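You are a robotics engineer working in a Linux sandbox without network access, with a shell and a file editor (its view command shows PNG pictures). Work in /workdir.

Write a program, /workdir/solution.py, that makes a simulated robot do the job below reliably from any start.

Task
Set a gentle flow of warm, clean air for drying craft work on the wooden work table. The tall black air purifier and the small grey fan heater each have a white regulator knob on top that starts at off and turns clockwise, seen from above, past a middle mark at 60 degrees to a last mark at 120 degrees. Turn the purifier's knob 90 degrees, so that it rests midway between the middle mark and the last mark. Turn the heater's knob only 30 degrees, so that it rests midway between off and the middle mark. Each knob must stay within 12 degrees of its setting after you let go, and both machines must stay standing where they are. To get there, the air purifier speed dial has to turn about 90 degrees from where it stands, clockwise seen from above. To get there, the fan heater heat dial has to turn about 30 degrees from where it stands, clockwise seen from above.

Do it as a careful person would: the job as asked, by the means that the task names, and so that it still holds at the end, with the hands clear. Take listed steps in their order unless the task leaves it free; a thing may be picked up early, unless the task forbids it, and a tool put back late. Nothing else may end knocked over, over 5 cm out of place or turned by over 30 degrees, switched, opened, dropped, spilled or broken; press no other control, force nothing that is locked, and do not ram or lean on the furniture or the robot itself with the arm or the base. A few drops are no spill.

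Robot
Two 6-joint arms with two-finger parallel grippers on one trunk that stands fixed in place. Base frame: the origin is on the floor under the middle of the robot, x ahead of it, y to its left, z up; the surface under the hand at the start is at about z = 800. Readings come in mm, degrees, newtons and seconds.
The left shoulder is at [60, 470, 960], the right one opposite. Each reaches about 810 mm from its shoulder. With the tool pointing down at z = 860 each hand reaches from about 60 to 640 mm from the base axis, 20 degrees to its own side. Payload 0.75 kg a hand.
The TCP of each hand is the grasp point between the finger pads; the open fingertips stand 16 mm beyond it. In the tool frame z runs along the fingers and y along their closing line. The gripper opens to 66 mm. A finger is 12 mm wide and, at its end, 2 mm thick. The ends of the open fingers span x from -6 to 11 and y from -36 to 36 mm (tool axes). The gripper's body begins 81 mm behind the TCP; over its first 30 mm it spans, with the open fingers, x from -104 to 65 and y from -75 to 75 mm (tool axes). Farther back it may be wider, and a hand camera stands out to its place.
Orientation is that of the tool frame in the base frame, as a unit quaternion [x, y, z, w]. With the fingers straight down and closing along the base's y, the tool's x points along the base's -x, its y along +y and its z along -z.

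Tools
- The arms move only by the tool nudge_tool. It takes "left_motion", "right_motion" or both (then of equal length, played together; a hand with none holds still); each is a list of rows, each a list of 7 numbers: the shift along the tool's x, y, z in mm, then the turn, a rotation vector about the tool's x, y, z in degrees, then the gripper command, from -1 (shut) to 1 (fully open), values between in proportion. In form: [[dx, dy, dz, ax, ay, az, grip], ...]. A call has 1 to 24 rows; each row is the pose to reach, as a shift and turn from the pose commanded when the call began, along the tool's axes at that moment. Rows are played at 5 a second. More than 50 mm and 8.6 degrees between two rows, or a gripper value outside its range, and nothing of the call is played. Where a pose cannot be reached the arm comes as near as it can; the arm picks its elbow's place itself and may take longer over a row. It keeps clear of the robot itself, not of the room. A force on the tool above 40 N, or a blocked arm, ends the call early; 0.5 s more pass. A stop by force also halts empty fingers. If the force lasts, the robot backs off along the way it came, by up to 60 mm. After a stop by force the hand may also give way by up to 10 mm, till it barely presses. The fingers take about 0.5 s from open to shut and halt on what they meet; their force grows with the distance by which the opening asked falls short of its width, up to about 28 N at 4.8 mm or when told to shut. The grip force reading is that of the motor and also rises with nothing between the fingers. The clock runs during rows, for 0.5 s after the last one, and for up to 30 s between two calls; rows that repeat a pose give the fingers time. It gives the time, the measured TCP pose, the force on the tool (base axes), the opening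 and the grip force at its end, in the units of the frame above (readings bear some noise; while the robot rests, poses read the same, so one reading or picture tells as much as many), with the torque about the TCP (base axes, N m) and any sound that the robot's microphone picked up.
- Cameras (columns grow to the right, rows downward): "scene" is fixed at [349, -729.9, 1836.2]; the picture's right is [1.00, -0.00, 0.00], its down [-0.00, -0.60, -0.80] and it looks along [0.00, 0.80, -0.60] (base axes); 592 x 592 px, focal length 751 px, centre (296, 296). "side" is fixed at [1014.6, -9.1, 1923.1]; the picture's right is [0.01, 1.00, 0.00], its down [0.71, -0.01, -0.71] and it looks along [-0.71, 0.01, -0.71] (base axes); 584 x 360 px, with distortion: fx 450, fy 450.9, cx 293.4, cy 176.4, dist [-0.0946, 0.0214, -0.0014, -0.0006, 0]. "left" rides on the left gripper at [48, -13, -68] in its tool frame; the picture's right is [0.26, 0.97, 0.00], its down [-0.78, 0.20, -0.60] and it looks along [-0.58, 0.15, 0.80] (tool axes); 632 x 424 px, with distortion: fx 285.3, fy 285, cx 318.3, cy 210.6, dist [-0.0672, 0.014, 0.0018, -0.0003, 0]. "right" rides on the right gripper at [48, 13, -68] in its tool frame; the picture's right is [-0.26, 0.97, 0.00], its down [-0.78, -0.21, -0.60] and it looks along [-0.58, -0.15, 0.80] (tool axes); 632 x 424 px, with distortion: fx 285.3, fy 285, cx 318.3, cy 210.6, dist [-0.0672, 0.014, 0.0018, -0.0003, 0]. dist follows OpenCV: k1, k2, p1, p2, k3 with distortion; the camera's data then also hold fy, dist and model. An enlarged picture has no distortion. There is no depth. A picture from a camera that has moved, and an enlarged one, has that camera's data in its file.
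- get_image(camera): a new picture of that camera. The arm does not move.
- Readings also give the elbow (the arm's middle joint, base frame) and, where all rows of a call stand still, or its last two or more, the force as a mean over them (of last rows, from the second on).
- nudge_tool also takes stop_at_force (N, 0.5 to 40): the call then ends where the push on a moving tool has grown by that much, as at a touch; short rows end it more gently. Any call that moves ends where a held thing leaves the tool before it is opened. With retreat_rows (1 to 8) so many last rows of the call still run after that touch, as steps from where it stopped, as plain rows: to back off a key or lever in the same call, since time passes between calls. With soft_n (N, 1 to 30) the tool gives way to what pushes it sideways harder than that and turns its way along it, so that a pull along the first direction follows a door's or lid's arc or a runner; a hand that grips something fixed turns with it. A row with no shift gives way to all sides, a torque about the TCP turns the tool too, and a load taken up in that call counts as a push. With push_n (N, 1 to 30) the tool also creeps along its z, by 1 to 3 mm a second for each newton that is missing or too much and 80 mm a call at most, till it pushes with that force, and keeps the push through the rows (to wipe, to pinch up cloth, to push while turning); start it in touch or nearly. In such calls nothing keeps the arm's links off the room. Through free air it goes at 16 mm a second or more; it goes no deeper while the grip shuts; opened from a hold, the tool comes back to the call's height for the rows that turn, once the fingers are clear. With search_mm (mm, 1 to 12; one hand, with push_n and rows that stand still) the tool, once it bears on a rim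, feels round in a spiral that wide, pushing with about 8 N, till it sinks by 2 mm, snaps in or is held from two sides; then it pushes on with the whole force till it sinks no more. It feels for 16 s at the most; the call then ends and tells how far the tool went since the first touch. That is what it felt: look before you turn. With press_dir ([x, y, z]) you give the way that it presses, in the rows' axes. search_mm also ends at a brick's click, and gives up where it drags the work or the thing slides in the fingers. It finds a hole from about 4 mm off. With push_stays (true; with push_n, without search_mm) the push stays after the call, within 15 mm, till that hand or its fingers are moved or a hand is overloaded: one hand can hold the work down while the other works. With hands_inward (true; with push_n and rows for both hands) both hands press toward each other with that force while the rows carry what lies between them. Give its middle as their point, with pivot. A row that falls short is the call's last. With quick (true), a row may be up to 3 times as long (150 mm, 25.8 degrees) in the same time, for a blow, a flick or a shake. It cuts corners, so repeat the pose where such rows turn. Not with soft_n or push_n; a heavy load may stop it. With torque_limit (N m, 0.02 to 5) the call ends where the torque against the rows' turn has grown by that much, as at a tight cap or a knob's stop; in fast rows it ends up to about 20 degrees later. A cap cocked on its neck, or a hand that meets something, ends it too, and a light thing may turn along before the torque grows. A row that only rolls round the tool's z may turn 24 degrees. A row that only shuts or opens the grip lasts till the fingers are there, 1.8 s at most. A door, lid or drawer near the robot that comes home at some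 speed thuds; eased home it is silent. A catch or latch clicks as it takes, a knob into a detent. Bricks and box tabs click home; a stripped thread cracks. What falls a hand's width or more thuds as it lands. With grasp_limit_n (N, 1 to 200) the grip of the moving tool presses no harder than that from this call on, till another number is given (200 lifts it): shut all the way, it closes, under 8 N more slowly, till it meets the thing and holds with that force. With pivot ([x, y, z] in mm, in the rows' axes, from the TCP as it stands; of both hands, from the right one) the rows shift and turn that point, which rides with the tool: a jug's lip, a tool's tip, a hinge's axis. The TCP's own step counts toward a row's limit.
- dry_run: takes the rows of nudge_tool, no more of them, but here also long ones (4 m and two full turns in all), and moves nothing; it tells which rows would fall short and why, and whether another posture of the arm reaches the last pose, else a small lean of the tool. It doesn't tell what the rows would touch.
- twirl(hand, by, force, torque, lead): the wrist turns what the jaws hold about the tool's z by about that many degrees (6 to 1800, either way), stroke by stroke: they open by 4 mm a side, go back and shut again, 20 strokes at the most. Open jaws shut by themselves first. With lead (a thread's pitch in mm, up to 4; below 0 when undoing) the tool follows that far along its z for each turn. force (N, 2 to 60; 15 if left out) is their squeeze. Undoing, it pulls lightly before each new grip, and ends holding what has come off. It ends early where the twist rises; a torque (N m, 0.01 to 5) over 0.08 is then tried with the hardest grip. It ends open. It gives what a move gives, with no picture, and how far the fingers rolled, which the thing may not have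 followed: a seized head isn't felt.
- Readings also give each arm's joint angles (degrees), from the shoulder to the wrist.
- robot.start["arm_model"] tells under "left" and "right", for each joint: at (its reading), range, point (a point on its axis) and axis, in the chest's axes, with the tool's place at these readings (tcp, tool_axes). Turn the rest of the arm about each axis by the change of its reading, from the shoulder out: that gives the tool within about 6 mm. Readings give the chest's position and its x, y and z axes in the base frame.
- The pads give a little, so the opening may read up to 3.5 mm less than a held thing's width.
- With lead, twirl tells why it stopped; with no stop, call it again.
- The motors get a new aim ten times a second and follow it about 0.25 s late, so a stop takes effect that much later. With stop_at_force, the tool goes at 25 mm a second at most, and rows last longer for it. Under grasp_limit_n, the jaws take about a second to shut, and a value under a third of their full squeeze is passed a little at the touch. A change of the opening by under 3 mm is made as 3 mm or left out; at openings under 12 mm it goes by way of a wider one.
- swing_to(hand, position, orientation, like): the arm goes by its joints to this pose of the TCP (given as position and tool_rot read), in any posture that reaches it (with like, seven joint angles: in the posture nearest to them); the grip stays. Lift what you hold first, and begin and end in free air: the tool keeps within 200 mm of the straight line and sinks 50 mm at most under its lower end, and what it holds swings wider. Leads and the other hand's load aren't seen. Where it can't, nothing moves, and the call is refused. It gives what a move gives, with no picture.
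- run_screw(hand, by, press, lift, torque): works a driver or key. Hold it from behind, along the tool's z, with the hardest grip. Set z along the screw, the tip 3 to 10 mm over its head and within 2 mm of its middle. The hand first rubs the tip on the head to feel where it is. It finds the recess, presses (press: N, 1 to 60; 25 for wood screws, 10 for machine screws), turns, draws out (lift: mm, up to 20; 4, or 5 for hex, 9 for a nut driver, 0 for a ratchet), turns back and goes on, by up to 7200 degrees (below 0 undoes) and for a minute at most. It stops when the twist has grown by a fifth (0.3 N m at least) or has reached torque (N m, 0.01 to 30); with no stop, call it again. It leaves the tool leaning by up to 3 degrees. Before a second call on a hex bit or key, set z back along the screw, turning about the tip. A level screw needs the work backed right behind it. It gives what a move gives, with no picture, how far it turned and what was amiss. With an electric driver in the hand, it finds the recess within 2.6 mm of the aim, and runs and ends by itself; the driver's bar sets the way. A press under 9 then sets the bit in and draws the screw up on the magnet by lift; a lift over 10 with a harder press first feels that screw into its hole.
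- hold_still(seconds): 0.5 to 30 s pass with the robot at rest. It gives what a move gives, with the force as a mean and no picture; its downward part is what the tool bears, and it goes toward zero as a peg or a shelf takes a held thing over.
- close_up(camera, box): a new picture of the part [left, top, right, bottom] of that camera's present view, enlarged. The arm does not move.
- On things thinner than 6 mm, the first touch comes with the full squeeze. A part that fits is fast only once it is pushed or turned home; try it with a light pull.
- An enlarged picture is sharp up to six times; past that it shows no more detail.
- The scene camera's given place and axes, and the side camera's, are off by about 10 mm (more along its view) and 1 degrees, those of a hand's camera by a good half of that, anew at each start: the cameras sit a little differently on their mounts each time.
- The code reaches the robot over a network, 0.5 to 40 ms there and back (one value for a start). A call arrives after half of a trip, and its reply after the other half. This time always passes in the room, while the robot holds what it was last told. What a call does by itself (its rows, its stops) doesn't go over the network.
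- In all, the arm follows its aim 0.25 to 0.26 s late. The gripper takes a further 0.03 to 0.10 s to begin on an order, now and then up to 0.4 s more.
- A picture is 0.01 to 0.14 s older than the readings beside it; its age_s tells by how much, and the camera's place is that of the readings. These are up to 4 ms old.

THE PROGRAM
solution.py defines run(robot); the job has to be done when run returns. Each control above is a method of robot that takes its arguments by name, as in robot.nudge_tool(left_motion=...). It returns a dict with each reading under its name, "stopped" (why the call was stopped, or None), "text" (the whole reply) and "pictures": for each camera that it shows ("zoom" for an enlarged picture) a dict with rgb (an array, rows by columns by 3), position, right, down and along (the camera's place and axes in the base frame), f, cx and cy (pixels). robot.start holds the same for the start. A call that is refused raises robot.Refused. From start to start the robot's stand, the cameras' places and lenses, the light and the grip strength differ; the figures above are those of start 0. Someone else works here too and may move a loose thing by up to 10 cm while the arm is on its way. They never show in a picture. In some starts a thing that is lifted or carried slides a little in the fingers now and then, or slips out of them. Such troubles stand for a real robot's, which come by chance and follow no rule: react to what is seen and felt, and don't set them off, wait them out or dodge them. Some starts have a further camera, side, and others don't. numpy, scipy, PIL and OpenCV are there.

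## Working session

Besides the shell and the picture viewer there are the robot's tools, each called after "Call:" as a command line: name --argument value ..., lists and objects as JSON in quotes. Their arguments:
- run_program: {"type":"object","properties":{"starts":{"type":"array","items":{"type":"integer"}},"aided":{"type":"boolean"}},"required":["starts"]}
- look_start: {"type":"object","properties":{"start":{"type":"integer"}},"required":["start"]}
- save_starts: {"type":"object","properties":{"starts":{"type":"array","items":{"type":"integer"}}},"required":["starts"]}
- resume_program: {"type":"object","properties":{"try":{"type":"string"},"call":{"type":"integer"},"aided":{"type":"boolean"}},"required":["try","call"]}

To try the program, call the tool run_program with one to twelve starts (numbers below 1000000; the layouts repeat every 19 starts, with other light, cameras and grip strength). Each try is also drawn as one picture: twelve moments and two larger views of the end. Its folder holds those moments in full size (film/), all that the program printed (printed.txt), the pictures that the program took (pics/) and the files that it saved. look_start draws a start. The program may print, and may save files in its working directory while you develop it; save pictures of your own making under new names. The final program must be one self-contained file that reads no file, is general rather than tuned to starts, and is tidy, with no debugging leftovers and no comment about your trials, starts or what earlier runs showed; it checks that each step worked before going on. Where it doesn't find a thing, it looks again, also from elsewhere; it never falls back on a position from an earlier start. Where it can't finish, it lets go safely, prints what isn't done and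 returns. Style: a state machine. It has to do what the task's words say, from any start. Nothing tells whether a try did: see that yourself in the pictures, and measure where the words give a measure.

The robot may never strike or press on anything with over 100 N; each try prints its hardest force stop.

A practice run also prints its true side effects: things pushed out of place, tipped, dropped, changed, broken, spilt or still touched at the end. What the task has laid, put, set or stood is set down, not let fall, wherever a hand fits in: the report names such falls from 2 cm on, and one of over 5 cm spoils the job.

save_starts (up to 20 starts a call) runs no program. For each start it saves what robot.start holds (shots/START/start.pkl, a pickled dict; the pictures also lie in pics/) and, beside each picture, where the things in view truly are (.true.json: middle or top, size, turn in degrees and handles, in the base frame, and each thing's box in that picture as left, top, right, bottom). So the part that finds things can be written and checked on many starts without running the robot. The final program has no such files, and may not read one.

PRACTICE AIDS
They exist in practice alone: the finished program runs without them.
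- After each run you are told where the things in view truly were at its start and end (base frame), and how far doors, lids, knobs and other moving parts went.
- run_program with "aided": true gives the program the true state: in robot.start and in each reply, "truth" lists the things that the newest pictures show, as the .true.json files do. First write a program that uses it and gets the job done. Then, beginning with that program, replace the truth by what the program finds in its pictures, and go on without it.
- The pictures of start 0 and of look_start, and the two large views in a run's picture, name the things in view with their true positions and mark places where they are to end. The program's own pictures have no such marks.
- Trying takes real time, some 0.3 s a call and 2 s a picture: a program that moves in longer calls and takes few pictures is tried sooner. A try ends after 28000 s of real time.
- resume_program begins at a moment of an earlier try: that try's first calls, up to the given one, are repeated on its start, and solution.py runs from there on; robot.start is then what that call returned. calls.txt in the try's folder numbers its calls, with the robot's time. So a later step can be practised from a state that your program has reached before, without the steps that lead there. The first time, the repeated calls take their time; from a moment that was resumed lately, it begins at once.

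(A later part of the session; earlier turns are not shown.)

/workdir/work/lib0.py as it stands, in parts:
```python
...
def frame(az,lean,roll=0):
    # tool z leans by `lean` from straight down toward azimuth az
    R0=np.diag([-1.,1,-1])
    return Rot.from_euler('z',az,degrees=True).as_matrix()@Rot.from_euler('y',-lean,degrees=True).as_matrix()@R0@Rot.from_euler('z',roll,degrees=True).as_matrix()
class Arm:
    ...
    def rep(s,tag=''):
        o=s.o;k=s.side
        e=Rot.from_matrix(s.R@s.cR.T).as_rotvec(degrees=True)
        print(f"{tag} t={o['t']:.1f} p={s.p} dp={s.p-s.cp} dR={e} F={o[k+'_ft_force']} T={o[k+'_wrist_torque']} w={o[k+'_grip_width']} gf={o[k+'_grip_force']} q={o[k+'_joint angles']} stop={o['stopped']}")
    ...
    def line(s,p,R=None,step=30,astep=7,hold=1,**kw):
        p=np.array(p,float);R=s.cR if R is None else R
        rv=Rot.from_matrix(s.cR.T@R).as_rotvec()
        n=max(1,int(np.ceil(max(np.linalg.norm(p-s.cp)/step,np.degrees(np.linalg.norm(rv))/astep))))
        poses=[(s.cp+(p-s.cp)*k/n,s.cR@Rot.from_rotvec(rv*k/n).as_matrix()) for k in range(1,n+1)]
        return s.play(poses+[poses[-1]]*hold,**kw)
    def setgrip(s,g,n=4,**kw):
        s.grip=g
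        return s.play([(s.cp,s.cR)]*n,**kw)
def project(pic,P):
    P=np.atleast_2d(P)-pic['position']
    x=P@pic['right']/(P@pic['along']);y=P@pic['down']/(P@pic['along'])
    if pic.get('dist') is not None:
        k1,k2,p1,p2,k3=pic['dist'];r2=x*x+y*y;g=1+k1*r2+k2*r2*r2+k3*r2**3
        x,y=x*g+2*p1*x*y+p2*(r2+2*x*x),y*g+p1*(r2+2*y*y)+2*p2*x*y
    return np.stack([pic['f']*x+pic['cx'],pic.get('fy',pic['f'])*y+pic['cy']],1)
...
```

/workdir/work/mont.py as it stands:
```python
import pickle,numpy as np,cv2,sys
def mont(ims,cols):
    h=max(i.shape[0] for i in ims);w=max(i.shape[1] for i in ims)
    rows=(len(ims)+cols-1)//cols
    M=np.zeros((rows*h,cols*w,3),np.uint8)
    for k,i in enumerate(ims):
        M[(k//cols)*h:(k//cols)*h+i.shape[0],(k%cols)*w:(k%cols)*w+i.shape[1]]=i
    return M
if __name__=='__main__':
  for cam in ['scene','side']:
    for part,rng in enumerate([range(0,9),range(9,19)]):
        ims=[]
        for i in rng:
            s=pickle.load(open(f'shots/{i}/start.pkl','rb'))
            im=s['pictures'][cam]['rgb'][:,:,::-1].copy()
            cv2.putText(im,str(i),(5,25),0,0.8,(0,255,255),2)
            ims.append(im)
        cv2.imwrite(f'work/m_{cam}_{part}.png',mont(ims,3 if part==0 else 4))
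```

```bash
cd /workdir/runs/002_start0; ls . pics film; cut -c1-420 printed.txt | grep -v "^taken"; cat calls.txt | cut -c1-200
```

```text
.:
calls.txt
e1.pkl
film
film.png
pics
printed.txt
solution.py

film:
00_0s.png
01_0s.png
02_5s.png
03_5s.png
04_7s.png
05_7s.png
06_12s.png
07_12s.png
08_13s.png
09_13s.png
10_14s.png
11_14s.png

pics:
000_left.json
000_left.png
000_right.json
000_right.png
000_scene.json
000_scene.png
000_side.json
000_side.png
001_zoom.json
001_zoom.png
002_zoom.json
002_zoom.png
003_zoom.json
003_zoom.png
004_zoom.json
004_zoom.png
007_left.json
007_left.png
010_left.json
010_left.png
012_left.json
012_left.png
013_zoom.json
013_zoom.png
014_scene.json
014_scene.png
017_right.json
017_right.png
020_right.json
020_right.png
022_right.json
022_right.png
023_zoom.json
023_zoom.png
024_scene.json
024_scene.png
<class 'list'> [{'name': 'air purifier speed dial', 'centre': [500.0, 200.0, 1204.0], 'handles': [[500.0, 200.0, 1203.0]], 'moves': 'turns', 'axis': [0.0, 0.0, -1.0], 'pivot': [500.0, 200.0, 1193.0], 'now': 0.0, 'shut_open': [0.0, 120.0]}, {'name': 'fan heater heat dial', 'centre': [470.0, -165.0, 1034.0], 'handles': [[470.0, -165.0, 1033.0]], 'moves': 'turns', 'axis': [0.0, 0.0, -1.0], 'pivot': [470.0, -165.0, 1023.
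{'position': array([ 349. , -729.9, 1836.2]), 'right': array([ 1., -0.,  0.]), 'down': array([-0. , -0.6, -0.8]), 'along': array([ 0. ,  0.8, -0.6]), 'f': 4446.1, 'cx': -296.0, 'cy': 521.0, 'age_s': 0.107, 'rgb': (592, 592, 3)}
{'position': array([1014.6,   -9.1, 1923.1]), 'right': array([0.01, 1.  , 0.  ]), 'down': array([ 0.71, -0.01, -0.71]), 'along': array([-0.71,  0.01, -0.71]), 'f': 1580.5, 'cx': -77.6, 'cy': -82.9, 'age_s': 0.087, 'rgb': (359, 584, 3)}
{'position': array([ 349. , -729.9, 1836.2]), 'right': array([ 1., -0.,  0.]), 'down': array([-0. , -0.6, -0.8]), 'along': array([ 0. ,  0.8, -0.6]), 'f': 4446.1, 'cx': -272.3, 'cy': -1124.8, 'age_s': 0.071, 'rgb': (592, 592, 3)}
{'position': array([1014.6,   -9.1, 1923.1]), 'right': array([0.01, 1.  , 0.  ]), 'down': array([ 0.71, -0.01, -0.71]), 'along': array([-0.71,  0.01, -0.71]), 'f': 1572.5, 'cx': 549.1, 'cy': -205.1, 'age_s': 0.117, 'rgb': (359, 584, 3)}
3.49 times; it has an f, cx and cy of its own
up t=1.8 p=[ 303.3  470.2 1273.2] dp=[ 2.9  0.5 -5. ] dR=[-0.14  1.62  0.08] F=[0.1, -0.8, -6.3] T=[-0.04, 0.36, 0.04] w=66.0 gf=0.0 q=[-0.3, -26.5, 0.0, 76.3, 0.3, 101.9, -0.1] stop=None
t: 1.8
left_position: [303.3, 470.2, 1273.2]
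left_tool_rot: [-0.001, 0.969, -0.001, 0.245]
left_ft_force: [0.1, -0.8, -6.3]
left_wrist_torque: [-0.04, 0.36, 0.04]
left_grip_width: 66.0
left_grip_force: 0.0
left_joint angles: [-0.3, -26.5, 0.0, 76.3, 0.3, 101.9, -0.1]
left_elbow: [-20.9, 470.1, 1255.0]
right_position: [300.6, -469.6, 1158.5]
right_tool_rot: [0.002, 1.0, 0.001, -0.003]
right_ft_force: [-0.3, -0.5, -2.3]
right_wrist_torque: [0.0, -0.28, -0.02]
right_grip_width: 66.0
right_grip_force: 0.1
right_joint angles: [0.0, -19.3, 0.0, 90.7, 0.1, 108.9, 0.2]
right_elbow: [17.0, -470.1, 1263.0]
left joints allow a turn about the tool's z of: [170.0, -170.0]
chest position: [-0.1, -0.1, 959.9]
chest axes: [[1.0, 0.0, 0.0], [0.0, 1.0, 0.0], [0.0, 0.0, 1.0]] []
back120 t=4.3 p=[ 419.5  249.9 1289. ] dp=[-2.15  1.82 -2.13] dR=[0.42 0.26 0.32] F=[-10.0, 7.5, -13.1] T=[0.24, 0.32, 0.09] w=66.0 gf=0.1 q=[31.7, -9.1, 0.0, 68.4, -0.5, 71.2, 0.2] stop=None
back70 t=5.4 p=[ 451.5  228.6 1263. ] dp=[-2.8   0.55  4.  ] dR=[ 0.08 -0.33 -0.14] F=[0.3, -1.2, 6.0] T=[0.23, 0.28, 0.11] w=66.0 gf=0.1 q=[31.9, -4.7, 0.0, 69.6, -0.4, 64.9, 0.1] stop=None
back35 t=6.6 p=[ 474.7  214.1 1240.1] dp=[-2.45  0.08  3.6 ] dR=[ 0.08 -0.33 -0.14] F=[0.2, -2.5, 7.0] T=[0.23, 0.31, 0.06] w=66.0 gf=0.1 q=[31.8, -1.2, 0.0, 70.4, -0.4, 60.6, 0.0] stop=None
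{'position': array([ 397.7,  245.8, 1247.1]), 'right': array([ 0.37,  0.91, -0.19]), 'down': array([0.14, 0.15, 0.98]), 'along': array([ 0.92, -0.39, -0.07]), 'f': 477.7, 'cx': 296.5, 'cy': 366.4, 'age_s': 0.042, 'rgb': (421, 632, 3)}
up t=8.3 p=[ 302.5 -470.  1273.3] dp=[ 1.8 -0.4 -5.1] dR=[-0.08  1.4  -0.14] F=[0.4, 1.7, -6.4] T=[-0.06, 0.36, -0.04] w=66.0 gf=0.0 q=[0.1, -26.8, 0.0, 76.5, -0.1, 101.7, 0.1] stop=None
t: 8.3
left_position: [475.2, 213.8, 1238.7]
left_tool_rot: [0.248, 0.871, -0.113, 0.408]
left_ft_force: [-2.2, 1.3, 1.6]
left_wrist_torque: [0.12, 0.2, 0.06]
left_grip_width: 66.0
left_grip_force: 0.1
left_joint angles: [31.8, -1.1, 0.0, 70.4, -0.3, 60.6, 0.0]
left_elbow: [106.0, 442.1, 1261.0]
right_position: [302.5, -470.0, 1273.3]
right_tool_rot: [0.001, 0.969, -0.001, 0.247]
right_ft_force: [0.4, 1.7, -6.4]
right_wrist_torque: [-0.06, 0.36, -0.04]
right_grip_width: 66.0
right_grip_force: 0.0
right_joint angles: [0.1, -26.8, 0.0, 76.5, -0.1, 101.7, 0.1]
right_elbow: [-21.8, -469.7, 1255.1]
right joints allow a turn about the tool's z of: [170.0, -170.0]
chest position: [-0.1, -0.1, 959.9]
chest axes: [[1.0, 0.0, 0.0], [0.0, 1.0, 0.0], [0.0, 0.0, 1.0]] []
back120 t=11.2 p=[ 420.3 -202.8 1145.3] dp=[-1.56 -1.99 -2.62] dR=[-0.54  0.17 -0.2 ] F=[-10.0, -8.1, -8.2] T=[-0.28, 0.21, -0.05] w=66.0 gf=0.1 q=[36.8, -0.6, 0.0, 79.4, -0.5, 71.8, 0.2] stop=None
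back70 t=12.3 p=[ 440.7 -185.9 1107.7] dp=[-1.22 -0.01  3.08] dR=[-0.06 -0.43  0.1 ] F=[-0.3, 1.7, 7.5] T=[-0.3, 0.22, -0.02] w=66.0 gf=0.0 q=[36.9, 3.0, 0.0, 82.4, -0.4, 64.3, 0.1] stop=None
back35 t=13.5 p=[ 454.6 -175.6 1077.4] dp=[-1.36 -0.15  3.09] dR=[-0.06 -0.43  0.1 ] F=[0.9, 2.8, 6.1] T=[-0.31, 0.27, -0.04] w=66.0 gf=0.0 q=[36.9, 6.3, 0.0, 84.1, -0.4, 59.5, 0.1] stop=None
{'position': array([ 387.9, -211. , 1111.6]), 'right': array([-0.4 ,  0.91,  0.12]), 'down': array([0.42, 0.06, 0.91]), 'along': array([ 0.82,  0.42, -0.4 ]), 'f': 479.7, 'cx': 319.8, 'cy': 356.0, 'age_s': 0.037, 'rgb': (421, 632, 3)}
1 0.0 s close_up
2 0.1 s close_up
3 0.1 s close_up
4 0.1 s close_up
5 1.8 s nudge_tool
6 4.3 s nudge_tool
7 4.3 s get_image
8 5.4 s nudge_tool
9 5.4 s get_image
10 6.6 s nudge_tool
11 6.6 s get_image
12 6.6 s close_up
13 6.6 s get_image
14 8.3 s nudge_tool
15 11.2 s nudge_tool
16 11.2 s get_image
17 12.3 s nudge_tool
18 12.4 s get_image
19 13.5 s nudge_tool
20 13.5 s get_image
21 13.5 s close_up
22 13.5 s get_image
```

View /workdir/runs/002_start0/film.png

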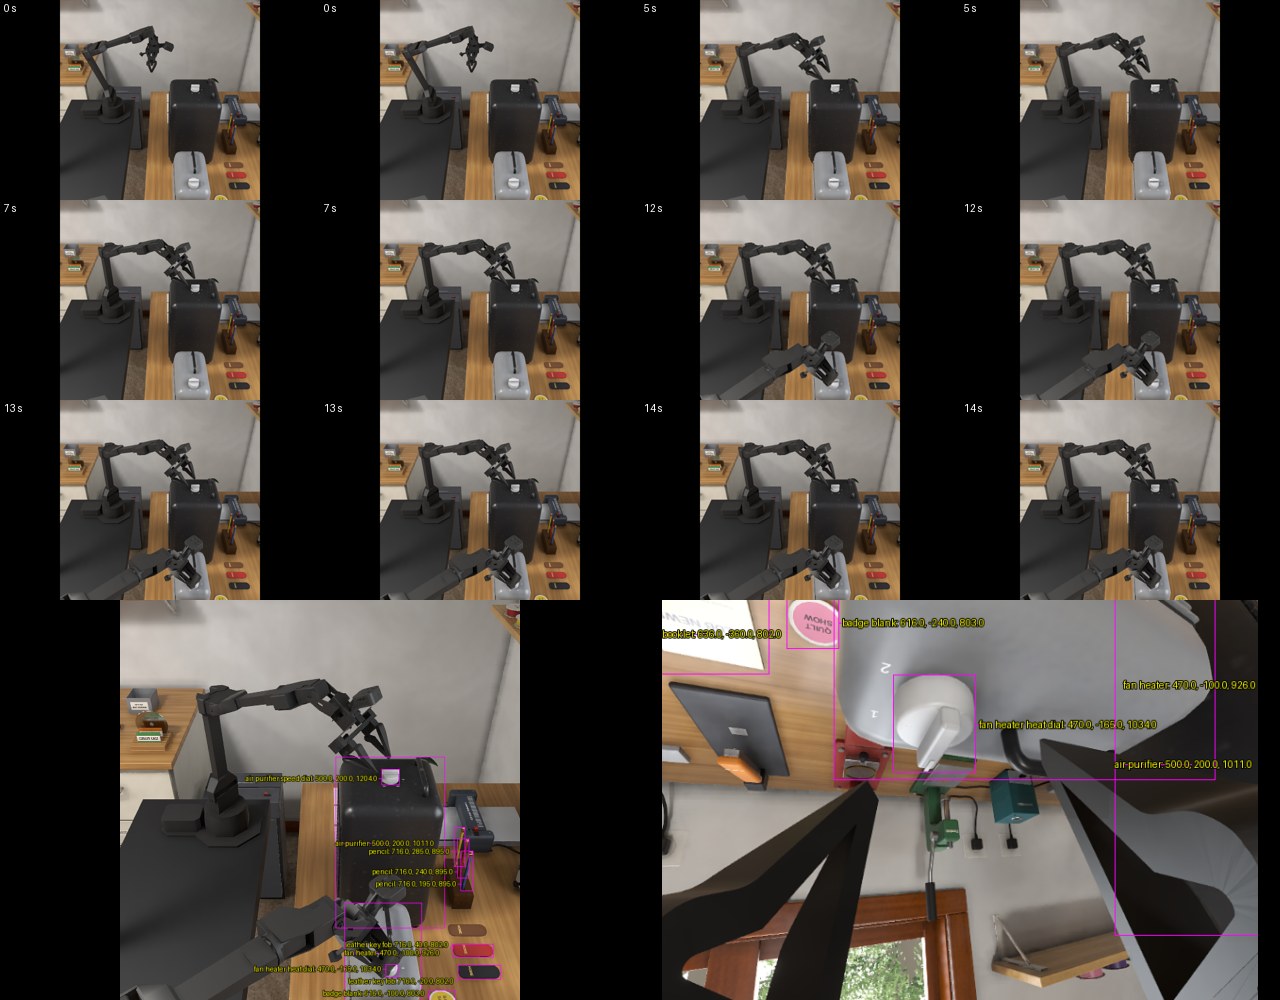

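```bash
cd /workdir; python3 -c "
import sys;sys.path.insert(0,'work')
from mont import *
d='runs/002_start0/pics/'
cv2.imwrite('work/a.png',mont([cv2.imread(d+n+'.png') for n in ['001_zoom','003_zoom','002_zoom','004_zoom']],2))
cv2.imwrite('work/b.png',mont([cv2.imread(d+n+'.png') for n in ['007_left','012_left','013_zoom','017_right','022_right','023_zoom']],3))
"
```

```text
(no output)
```

View /workdir/work/a.png

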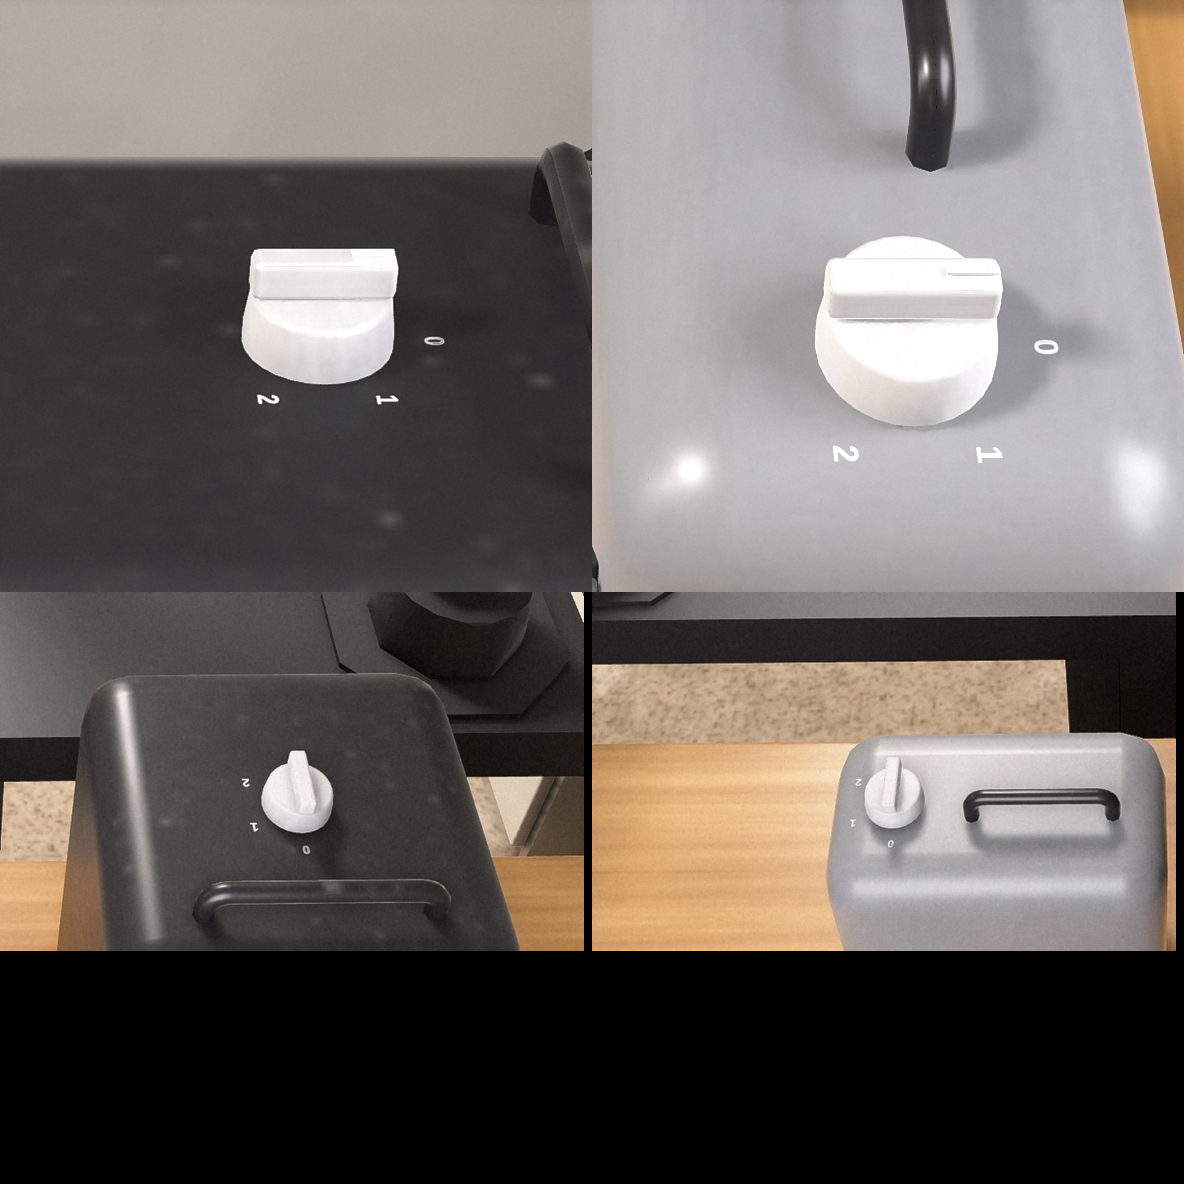

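View /workdir/work/b.png

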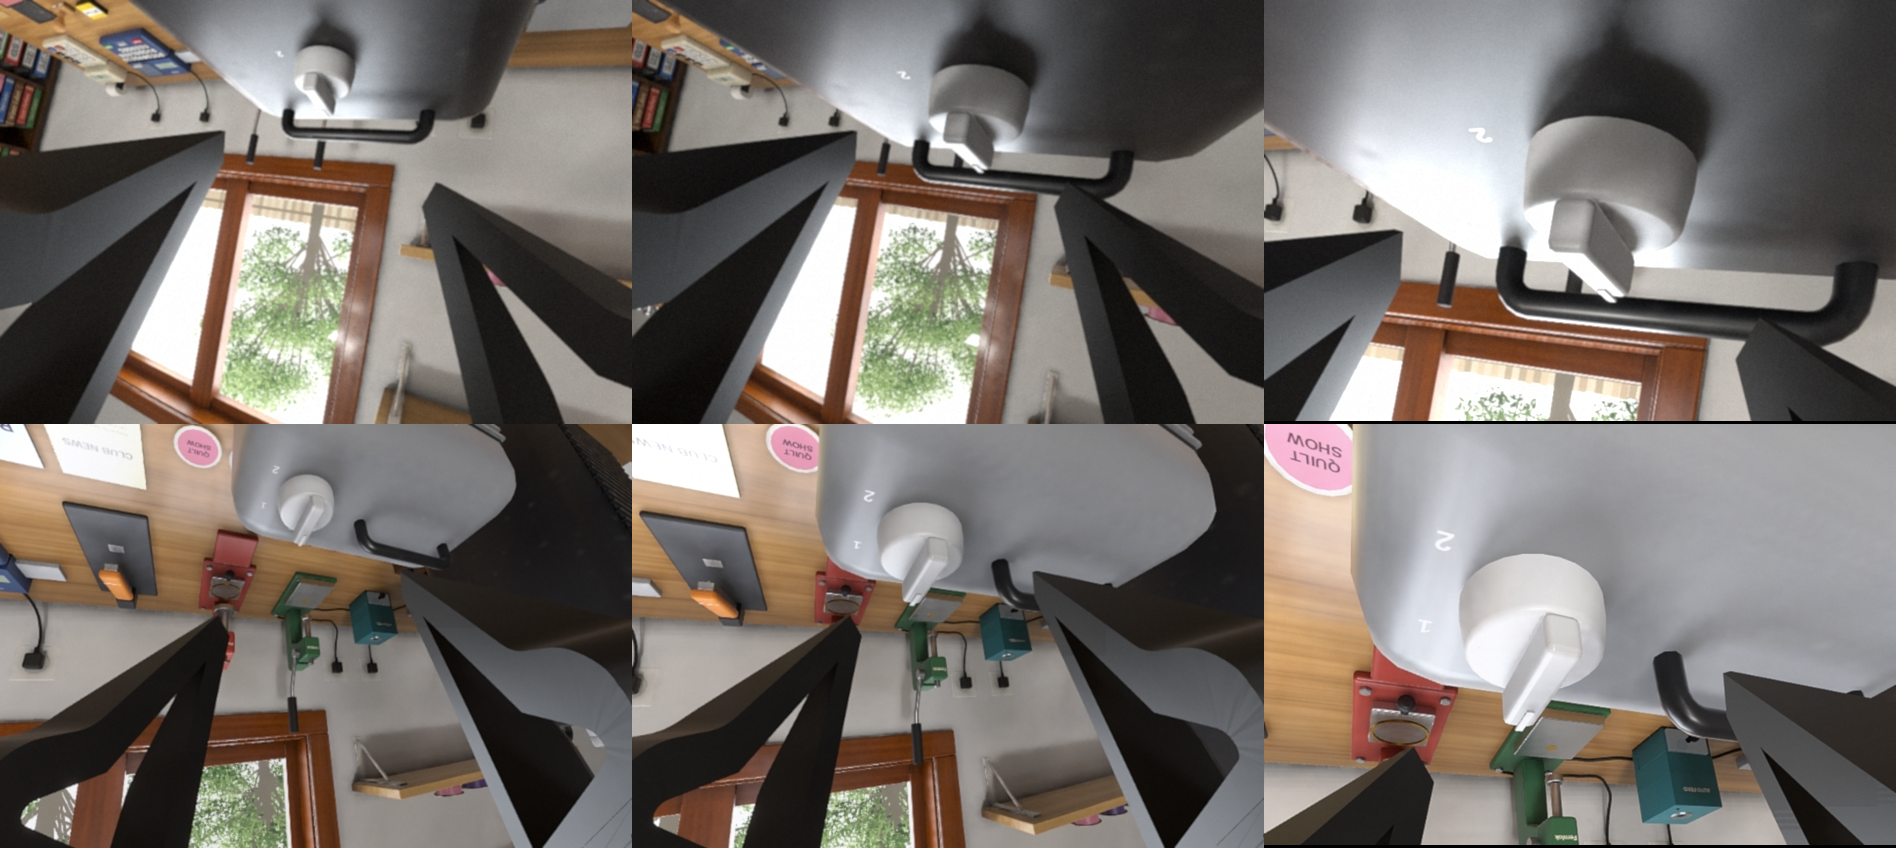

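```bash
cd /workdir; python3 -c "
import cv2,numpy as np
d='runs/002_start0/pics/'
a=cv2.imread(d+'001_zoom.png')[230:410,225:425]
b=cv2.imread(d+'003_zoom.png')[220:440,205:425]
c=cv2.imread(d+'013_zoom.png')[100:320,240:460]
e=cv2.imread(d+'023_zoom.png')[110:330,160:380]
import sys;sys.path.insert(0,'work')
from mont import *
def en(x):
    x=cv2.resize(x,None,fx=3,fy=3,interpolation=cv2.INTER_CUBIC)
    return x
def gm(x):
    g=cv2.GaussianBlur(cv2.cvtColor(x,cv2.COLOR_BGR2GRAY).astype(np.float32),(0,0),1.0)
    m=np.hypot(cv2.Sobel(g,-1,1,0),cv2.Sobel(g,-1,0,1))/8
    return cv2.cvtColor((255*m/(m+2)).astype(np.uint8),cv2.COLOR_GRAY2BGR)
cv2.imwrite('work/a.png',mont([en(gm(x)) for x in (a,b,c,e)],2))
"
```

```text
(no output)
```

View /workdir/work/a.png

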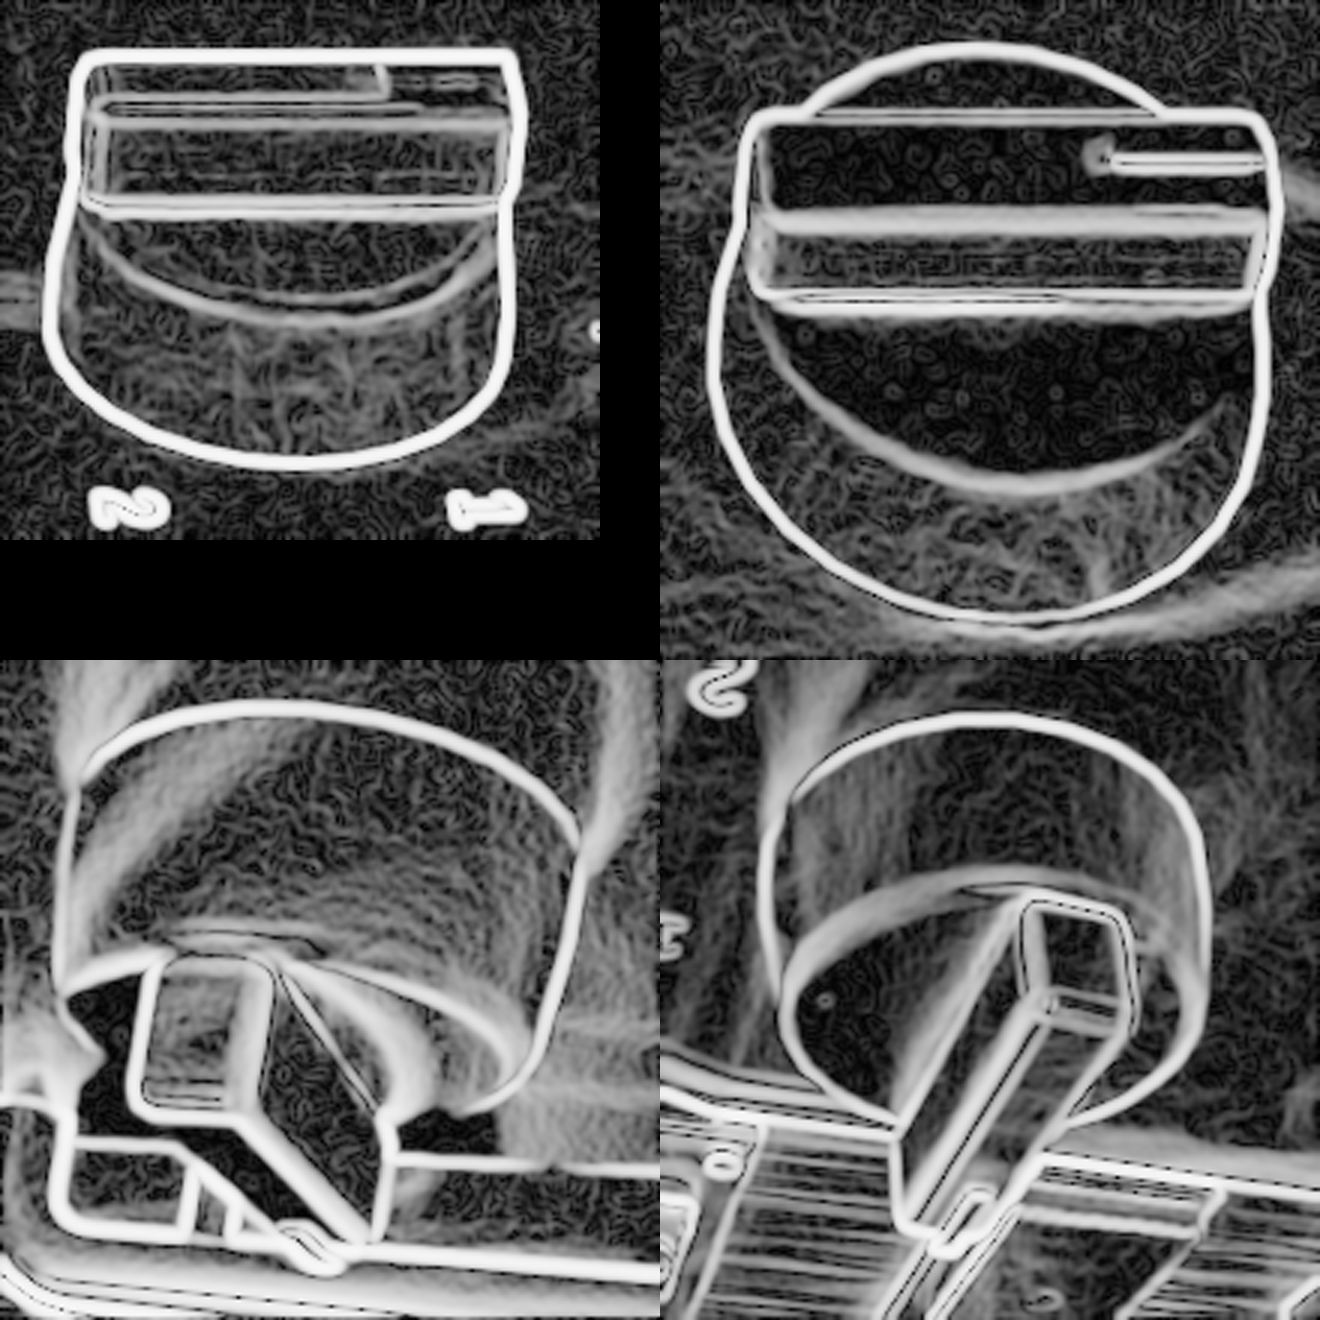

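```bash
cd /workdir; cat > work/shape.py <<'E'
import numpy as np, cv2, pickle, sys
sys.path.insert(0,'work')
from lib0 import *
from mont import mont
from scipy.optimize import minimize
from scipy.ndimage import map_coordinates
S0=dict(r0=19.5,r1=18.3,h1=15.5,a=18.5,b=4.2,h2=25.5,rho=1.5,rb=1.5)
def unit(v): return v/np.linalg.norm(v,axis=-1,keepdims=True)
def edges(eye,S,n=48):
    """eye in the knob frame (bar along x)"""
    r0,r1,h1,a,b,h2,rho,rb=[S[k] for k in ('r0','r1','h1','a','b','h2','rho','rb')]
    t=np.arange(n)*2*np.pi/n;rad=np.stack([np.cos(t),np.sin(t),0*t],1);tan=np.stack([-np.sin(t),np.cos(t),0*t],1);Z=np.tile([0,0,1.],(n,1))
    sl=(r0-r1)/h1
    side=unit(rad+sl*Z)
    C=[rad*r0,rad*(r1-rho)+Z*(h1-rho)];T=[tan,tan];N1=[side,side];N2=[-Z,Z];RH=[np.zeros(n),np.full(n,rho)];K=[np.zeros(n),np.ones(n)]
    E=np.eye(3);half=np.array([a,b,(h2-h1)/2]);mid=np.array([0,0,(h1+h2)/2])
    for ax in range(3):
        i,j=[k for k in range(3) if k!=ax]
        m=(12,2,4)[ax]
        s=(np.arange(m)+.5)/m*2-1
        for si in(-1,1):
            for sj in(-1,1):
                C.append(mid+np.outer(s*(half[ax]-rb),E[ax])+si*(half[i]-rb)*E[i]+sj*(half[j]-rb)*E[j]);T.append(np.tile(E[ax],(m,1)))
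                N1.append(np.tile(si*E[i],(m,1)));N2.append(np.tile(sj*E[j],(m,1)));RH.append(np.full(m,rb));K.append(np.full(m,2))
    C,T,N1,N2,RH,K=[np.concatenate(x) for x in (C,T,N1,N2,RH,K)]
    V=unit(eye-C);f1=(N1*V).sum(1)>0;f2=(N2*V).sum(1)>0
    M=unit(np.cross(T,V));M*=np.sign((M*(N1+N2)).sum(1))[:,None]
    sil=f1!=f2
    P=C+RH[:,None]*np.where(sil[:,None],M,unit(N1+N2))
    vis=f1|f2
    # hidden by bar
    D=eye-P
    with np.errstate(divide='ignore',invalid='ignore'):
        t1=(mid-half-P)/D;t2=(mid+half-P)/D
    hit=np.maximum(np.minimum(t1,t2).max(1),0)<np.maximum(t1,t2).min(1)
    vis&=~(hit&(K<2))
    # cone silhouettes
    d=np.hypot(*eye[:2]);az=np.arctan2(eye[1],eye[0]);c=(r0-sl*eye[2])/d
    P,T,K,sil=[P[vis]],[T[vis]],[K[vis]],[sil[vis]]
    if abs(c)<1:
        for s in(-1,1):
            u=az+s*np.arccos(c);e=np.array([np.cos(u),np.sin(u),0]);z=np.linspace(1,h1-rho-1,6)
            P.append(np.outer(r0-sl*z,e)+np.outer(z,[0,0,1]));T.append(np.tile(unit(np.array([0,0,1])-sl*e),(6,1)));K.append(np.zeros(6));sil.append(np.ones(6,bool))
    return [np.concatenate(x) for x in (P,T,K,sil)]
def grad(pic,sig):
    g=cv2.GaussianBlur(pic['rgb'].astype(np.float32).mean(2),(0,0),sig)
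    return cv2.Sobel(g,-1,1,0)/8*sig,cv2.Sobel(g,-1,0,1)/8*sig
def model_px(pic,pos,ang,S,dR=np.eye(3)):
    R=dR@Rot.from_euler('z',ang,degrees=True).as_matrix()
    P,T,K,sil=edges(R.T@(pic['position']-pos),S)
    u=project(pic,pos+P@R.T)-.5;t=unit(project(pic,pos+(P+.1*T)@R.T)-.5-u)
    return u,np.stack([-t[:,1],t[:,0]],1),K,sil
def score(pic,G,pos,ang,S,dR=np.eye(3),g0=6):
    u,n,K,sil=model_px(pic,pos,ang,S,dR)
    gx,gy=[map_coordinates(g,[u[:,1],u[:,0]],order=1) for g in G]
    m=np.abs(gx*n[:,0]+gy*n[:,1])
    w=np.where(sil,1,.4)
    return (w*np.log1p(m/g0)).sum()/w.sum()
def draw(pic,pos,ang,S,dR=np.eye(3),size=560):
    u,n,K,sil=model_px(pic,pos,ang,S,dR)
    c=(u.max(0)+u.min(0))/2;k=size/((u.max(0)-u.min(0)).max()*1.3)
    M=np.array([[k,0,size/2-k*c[0]],[0,k,size/2-k*c[1]]])
    im=cv2.warpAffine(pic['rgb'][:,:,::-1],M,(size,size),flags=cv2.INTER_CUBIC)
    for p,s in zip(u,sil): cv2.circle(im,tuple(np.round(M@[*p,1]).astype(int)),2,(0,0,255) if s else (255,0,0),-1)
    return im
if __name__=='__main__':
    out=pickle.load(open('runs/002_start0/e1.pkl','rb'))
    Z=[o['pictures']['zoom'] for o in out if 'zoom' in o['pictures']]
    Pk=np.array([500,200,1193.]);Hk=np.array([470,-165,1023.])
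    true=[Pk,Pk,Hk,Hk,Pk,Hk];px=[(318,345),(296,210),(315,345),(303,212),(346,160),(268,178)]
    X=[]
    for p,K,uv in zip(Z,true,px):
        d=(K-p['position'])@p['along']
        X.append(np.r_[p['position']+d*(p['along']+(uv[0]-p['cx'])/p['f']*p['right']+(uv[1]-p['cy'])/p['f']*p['down']),0,0,0])
    S=dict(S0)
    def rv(x,i): return Rot.from_rotvec(x[3:],degrees=True).as_matrix() if i>=4 else np.eye(3)
    for sig in (5,3,2,1.3,1.3,1.3):
        G=[grad(p,sig) for p in Z]
        for i,p in enumerate(Z):
            B=np.array([p['right'],p['down'],unit(X[i][:3]-p['position'])*(3 if i>=4 else 0.)])
            if i<4: B=np.array([p['right'],p['down'],unit(X[i][:3]-p['position'])*(15 if i!=0 and i!=2 else 0)])
            f=lambda d:X[i]+np.r_[d[:3]@B,d[3:]*2]
            r=minimize(lambda d:-score(p,G[i],f(d)[:3],0,S,rv(f(d),i)),np.zeros(6),method='Nelder-Mead',options=dict(initial_simplex=np.vstack([np.zeros(6),np.eye(6)*sig*.3]),maxfev=500))
            X[i]=f(r.x)
        if sig<4:
            ks=list(S)[:6];x0=np.array([S[k] for k in ks])
            r=minimize(lambda x:-sum(score(p,G[i],X[i][:3],0,{**S,**dict(zip(ks,x))},rv(X[i],i)) for i,p in enumerate(Z)),x0,method='Nelder-Mead',options=dict(initial_simplex=np.vstack([x0,x0+np.eye(6)*.3]),maxfev=300))
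            S.update(zip(ks,r.x))
        print(sig,{k:round(float(v),2) for k,v in S.items()})
    for i in range(6): print(X[i][:3]-true[i],X[i][3:],np.linalg.norm(X[i][:3]-Z[i]['position']),np.linalg.norm(true[i]-Z[i]['position']))
    cv2.imwrite('work/a.png',mont([draw(p,X[i][:3],0,S,rv(X[i],i),450) for i,p in enumerate(Z)],3))
E
time python3 work/shape.py
```

```text
5 {'r0': 19.5, 'r1': 18.3, 'h1': 15.5, 'a': 18.5, 'b': 4.2, 'h2': 25.5, 'rho': 1.5, 'rb': 1.5}
3 {'r0': 19.36, 'r1': 18.02, 'h1': 15.35, 'a': 18.33, 'b': 4.16, 'h2': 25.82, 'rho': 1.5, 'rb': 1.5}
2 {'r0': 19.25, 'r1': 17.92, 'h1': 15.17, 'a': 18.34, 'b': 4.08, 'h2': 26.01, 'rho': 1.5, 'rb': 1.5}
1.3 {'r0': 19.18, 'r1': 17.9, 'h1': 15.12, 'a': 18.2, 'b': 4.14, 'h2': 25.92, 'rho': 1.5, 'rb': 1.5}
1.3 {'r0': 19.16, 'r1': 17.83, 'h1': 15.14, 'a': 18.2, 'b': 4.15, 'h2': 25.9, 'rho': 1.5, 'rb': 1.5}
1.3 {'r0': 19.15, 'r1': 17.82, 'h1': 15.15, 'a': 18.19, 'b': 4.15, 'h2': 25.89, 'rho': 1.5, 'rb': 1.5}
[ 5.73 -1.18 -1.41] [ -5.06  35.42 -21.37] 1141.3191275798665 1140.7108529333802
[  7.07   5.39 -10.26] [-1.24  5.93 -1.1 ] 922.8895100092443 917.3777738750813
[ 3.53 -2.29 -2.91] [ 1.28  0.46 -2.22] 999.0361851345535 997.5205511667416
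[-12.27  -5.21 -48.69] [-5.94 14.38 -2.02] 1111.8776851930215 1063.519619000985
[-5.17  7.62  0.26] [-1.13  2.58 -1.01] 117.43636450481499 124.45778400726888
[ 9.37 -7.88 -5.88] [0.18 4.05 0.52] 136.92045333689185 129.25312375335454
real	0m12.496s
user	0m12.493s
sys	0m0.115s
```

View /workdir/work/a.png

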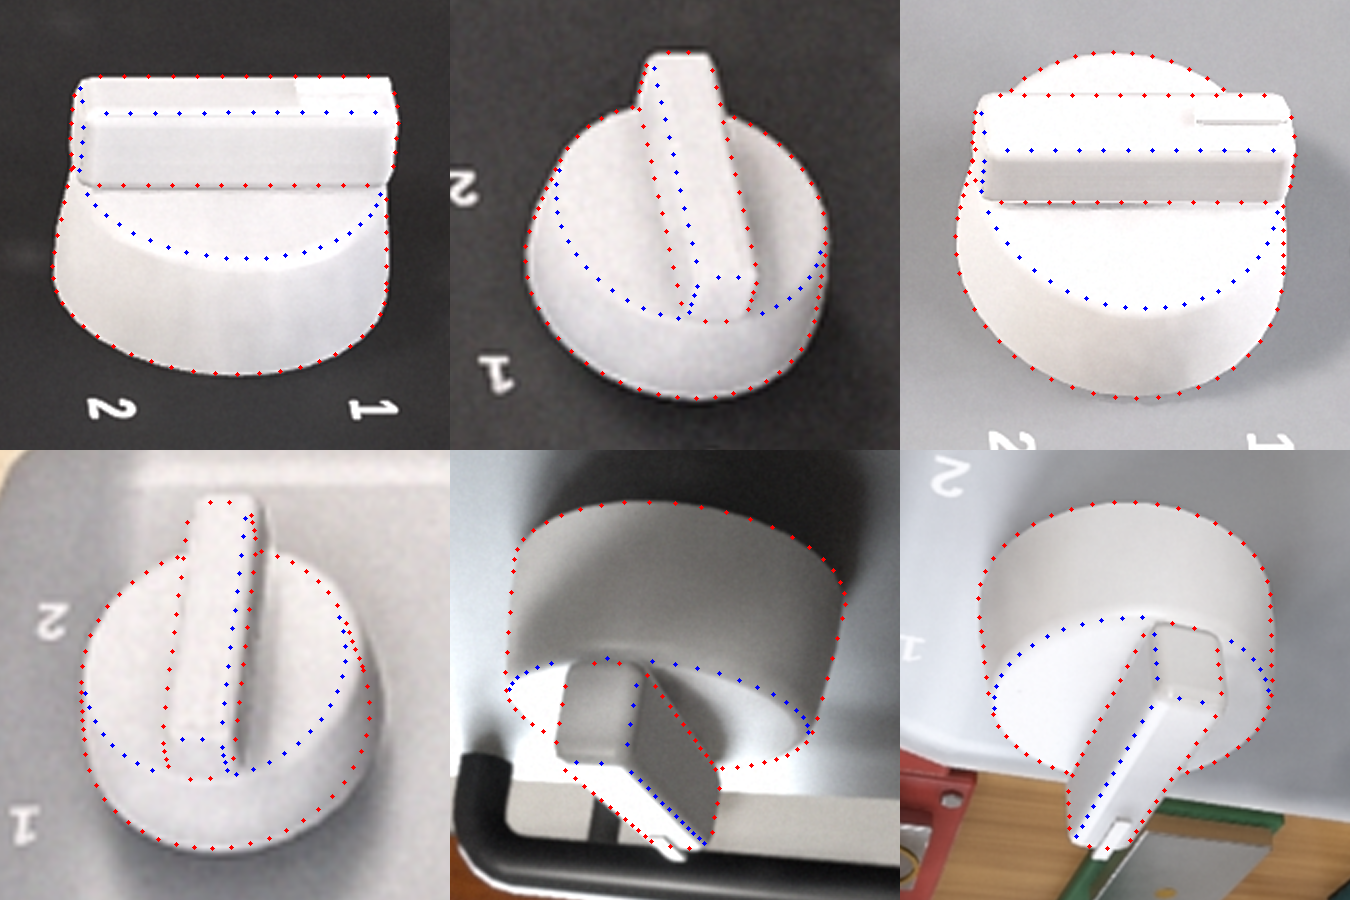

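```bash
cd /workdir; cat > work/e2.py <<'E'
def run(robot):
    st=robot.start
    T=st['truth']
    K={('p' if 'purifier' in t['name'] else 'h'):np.array(t['pivot']) for t in T if 'dial' in t['name']}
    out=[]
    def snap(side,tag,box=None):
        o=robot.get_image(camera=side) if box is None else robot.close_up(camera=side,box=box)
        o['tag']=tag;o['read']={k:v for k,v in A[side].o.items() if k not in('pictures','truth','text')};out.append(o)
    A={s:Arm(robot,s) for s in('left','right')}
    for side,a in A.items():
        for g in (1,0,-1):
            a.setgrip(g,5);a.rep(f'grip{g}')
            snap(side,f'{side}_g{g}');snap(side,f'{side}_g{g}_z',[170,80,470,280])
    a=A['left'];k=K['p'];d=k-[60,470,960];az=np.degrees(np.arctan2(d[1],d[0]));u=np.array([np.cos(np.radians(az)),np.sin(np.radians(az)),0])
    a.line(a.cp+[0,0,120],frame(0,30));a.rep('up')
    R=frame(az,58)
    for back,up in((110,90),(70,70),(50,55),(35,45),(22,36)):
        tip=k-u*back+[0,0,up]
        a.line(tip-R[:,2]*16,R,step=20,hold=2);a.rep(f'{back},{up}')
        snap('left',f'v{back}');snap('left',f'v{back}_z',[200,0,470,240])
    u_,v_=project(st['pictures']['scene'],k+[-40,20,20])[0]
    o=robot.close_up(camera='scene',box=[int(u_-80),int(v_-80),int(u_+80),int(v_+80)]);o['tag']='scene';out.append(o)
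    u_,v_=project(st['pictures']['side'],k+[-40,20,20])[0]
    o=robot.close_up(camera='side',box=[int(u_-80),int(v_-60),int(u_+80),int(v_+60)]);o['tag']='side';out.append(o)
    pickle.dump(out,open('e2.pkl','wb'))
E
cat work/lib0.py work/e2.py > solution.py
```

```text
(no output)
```

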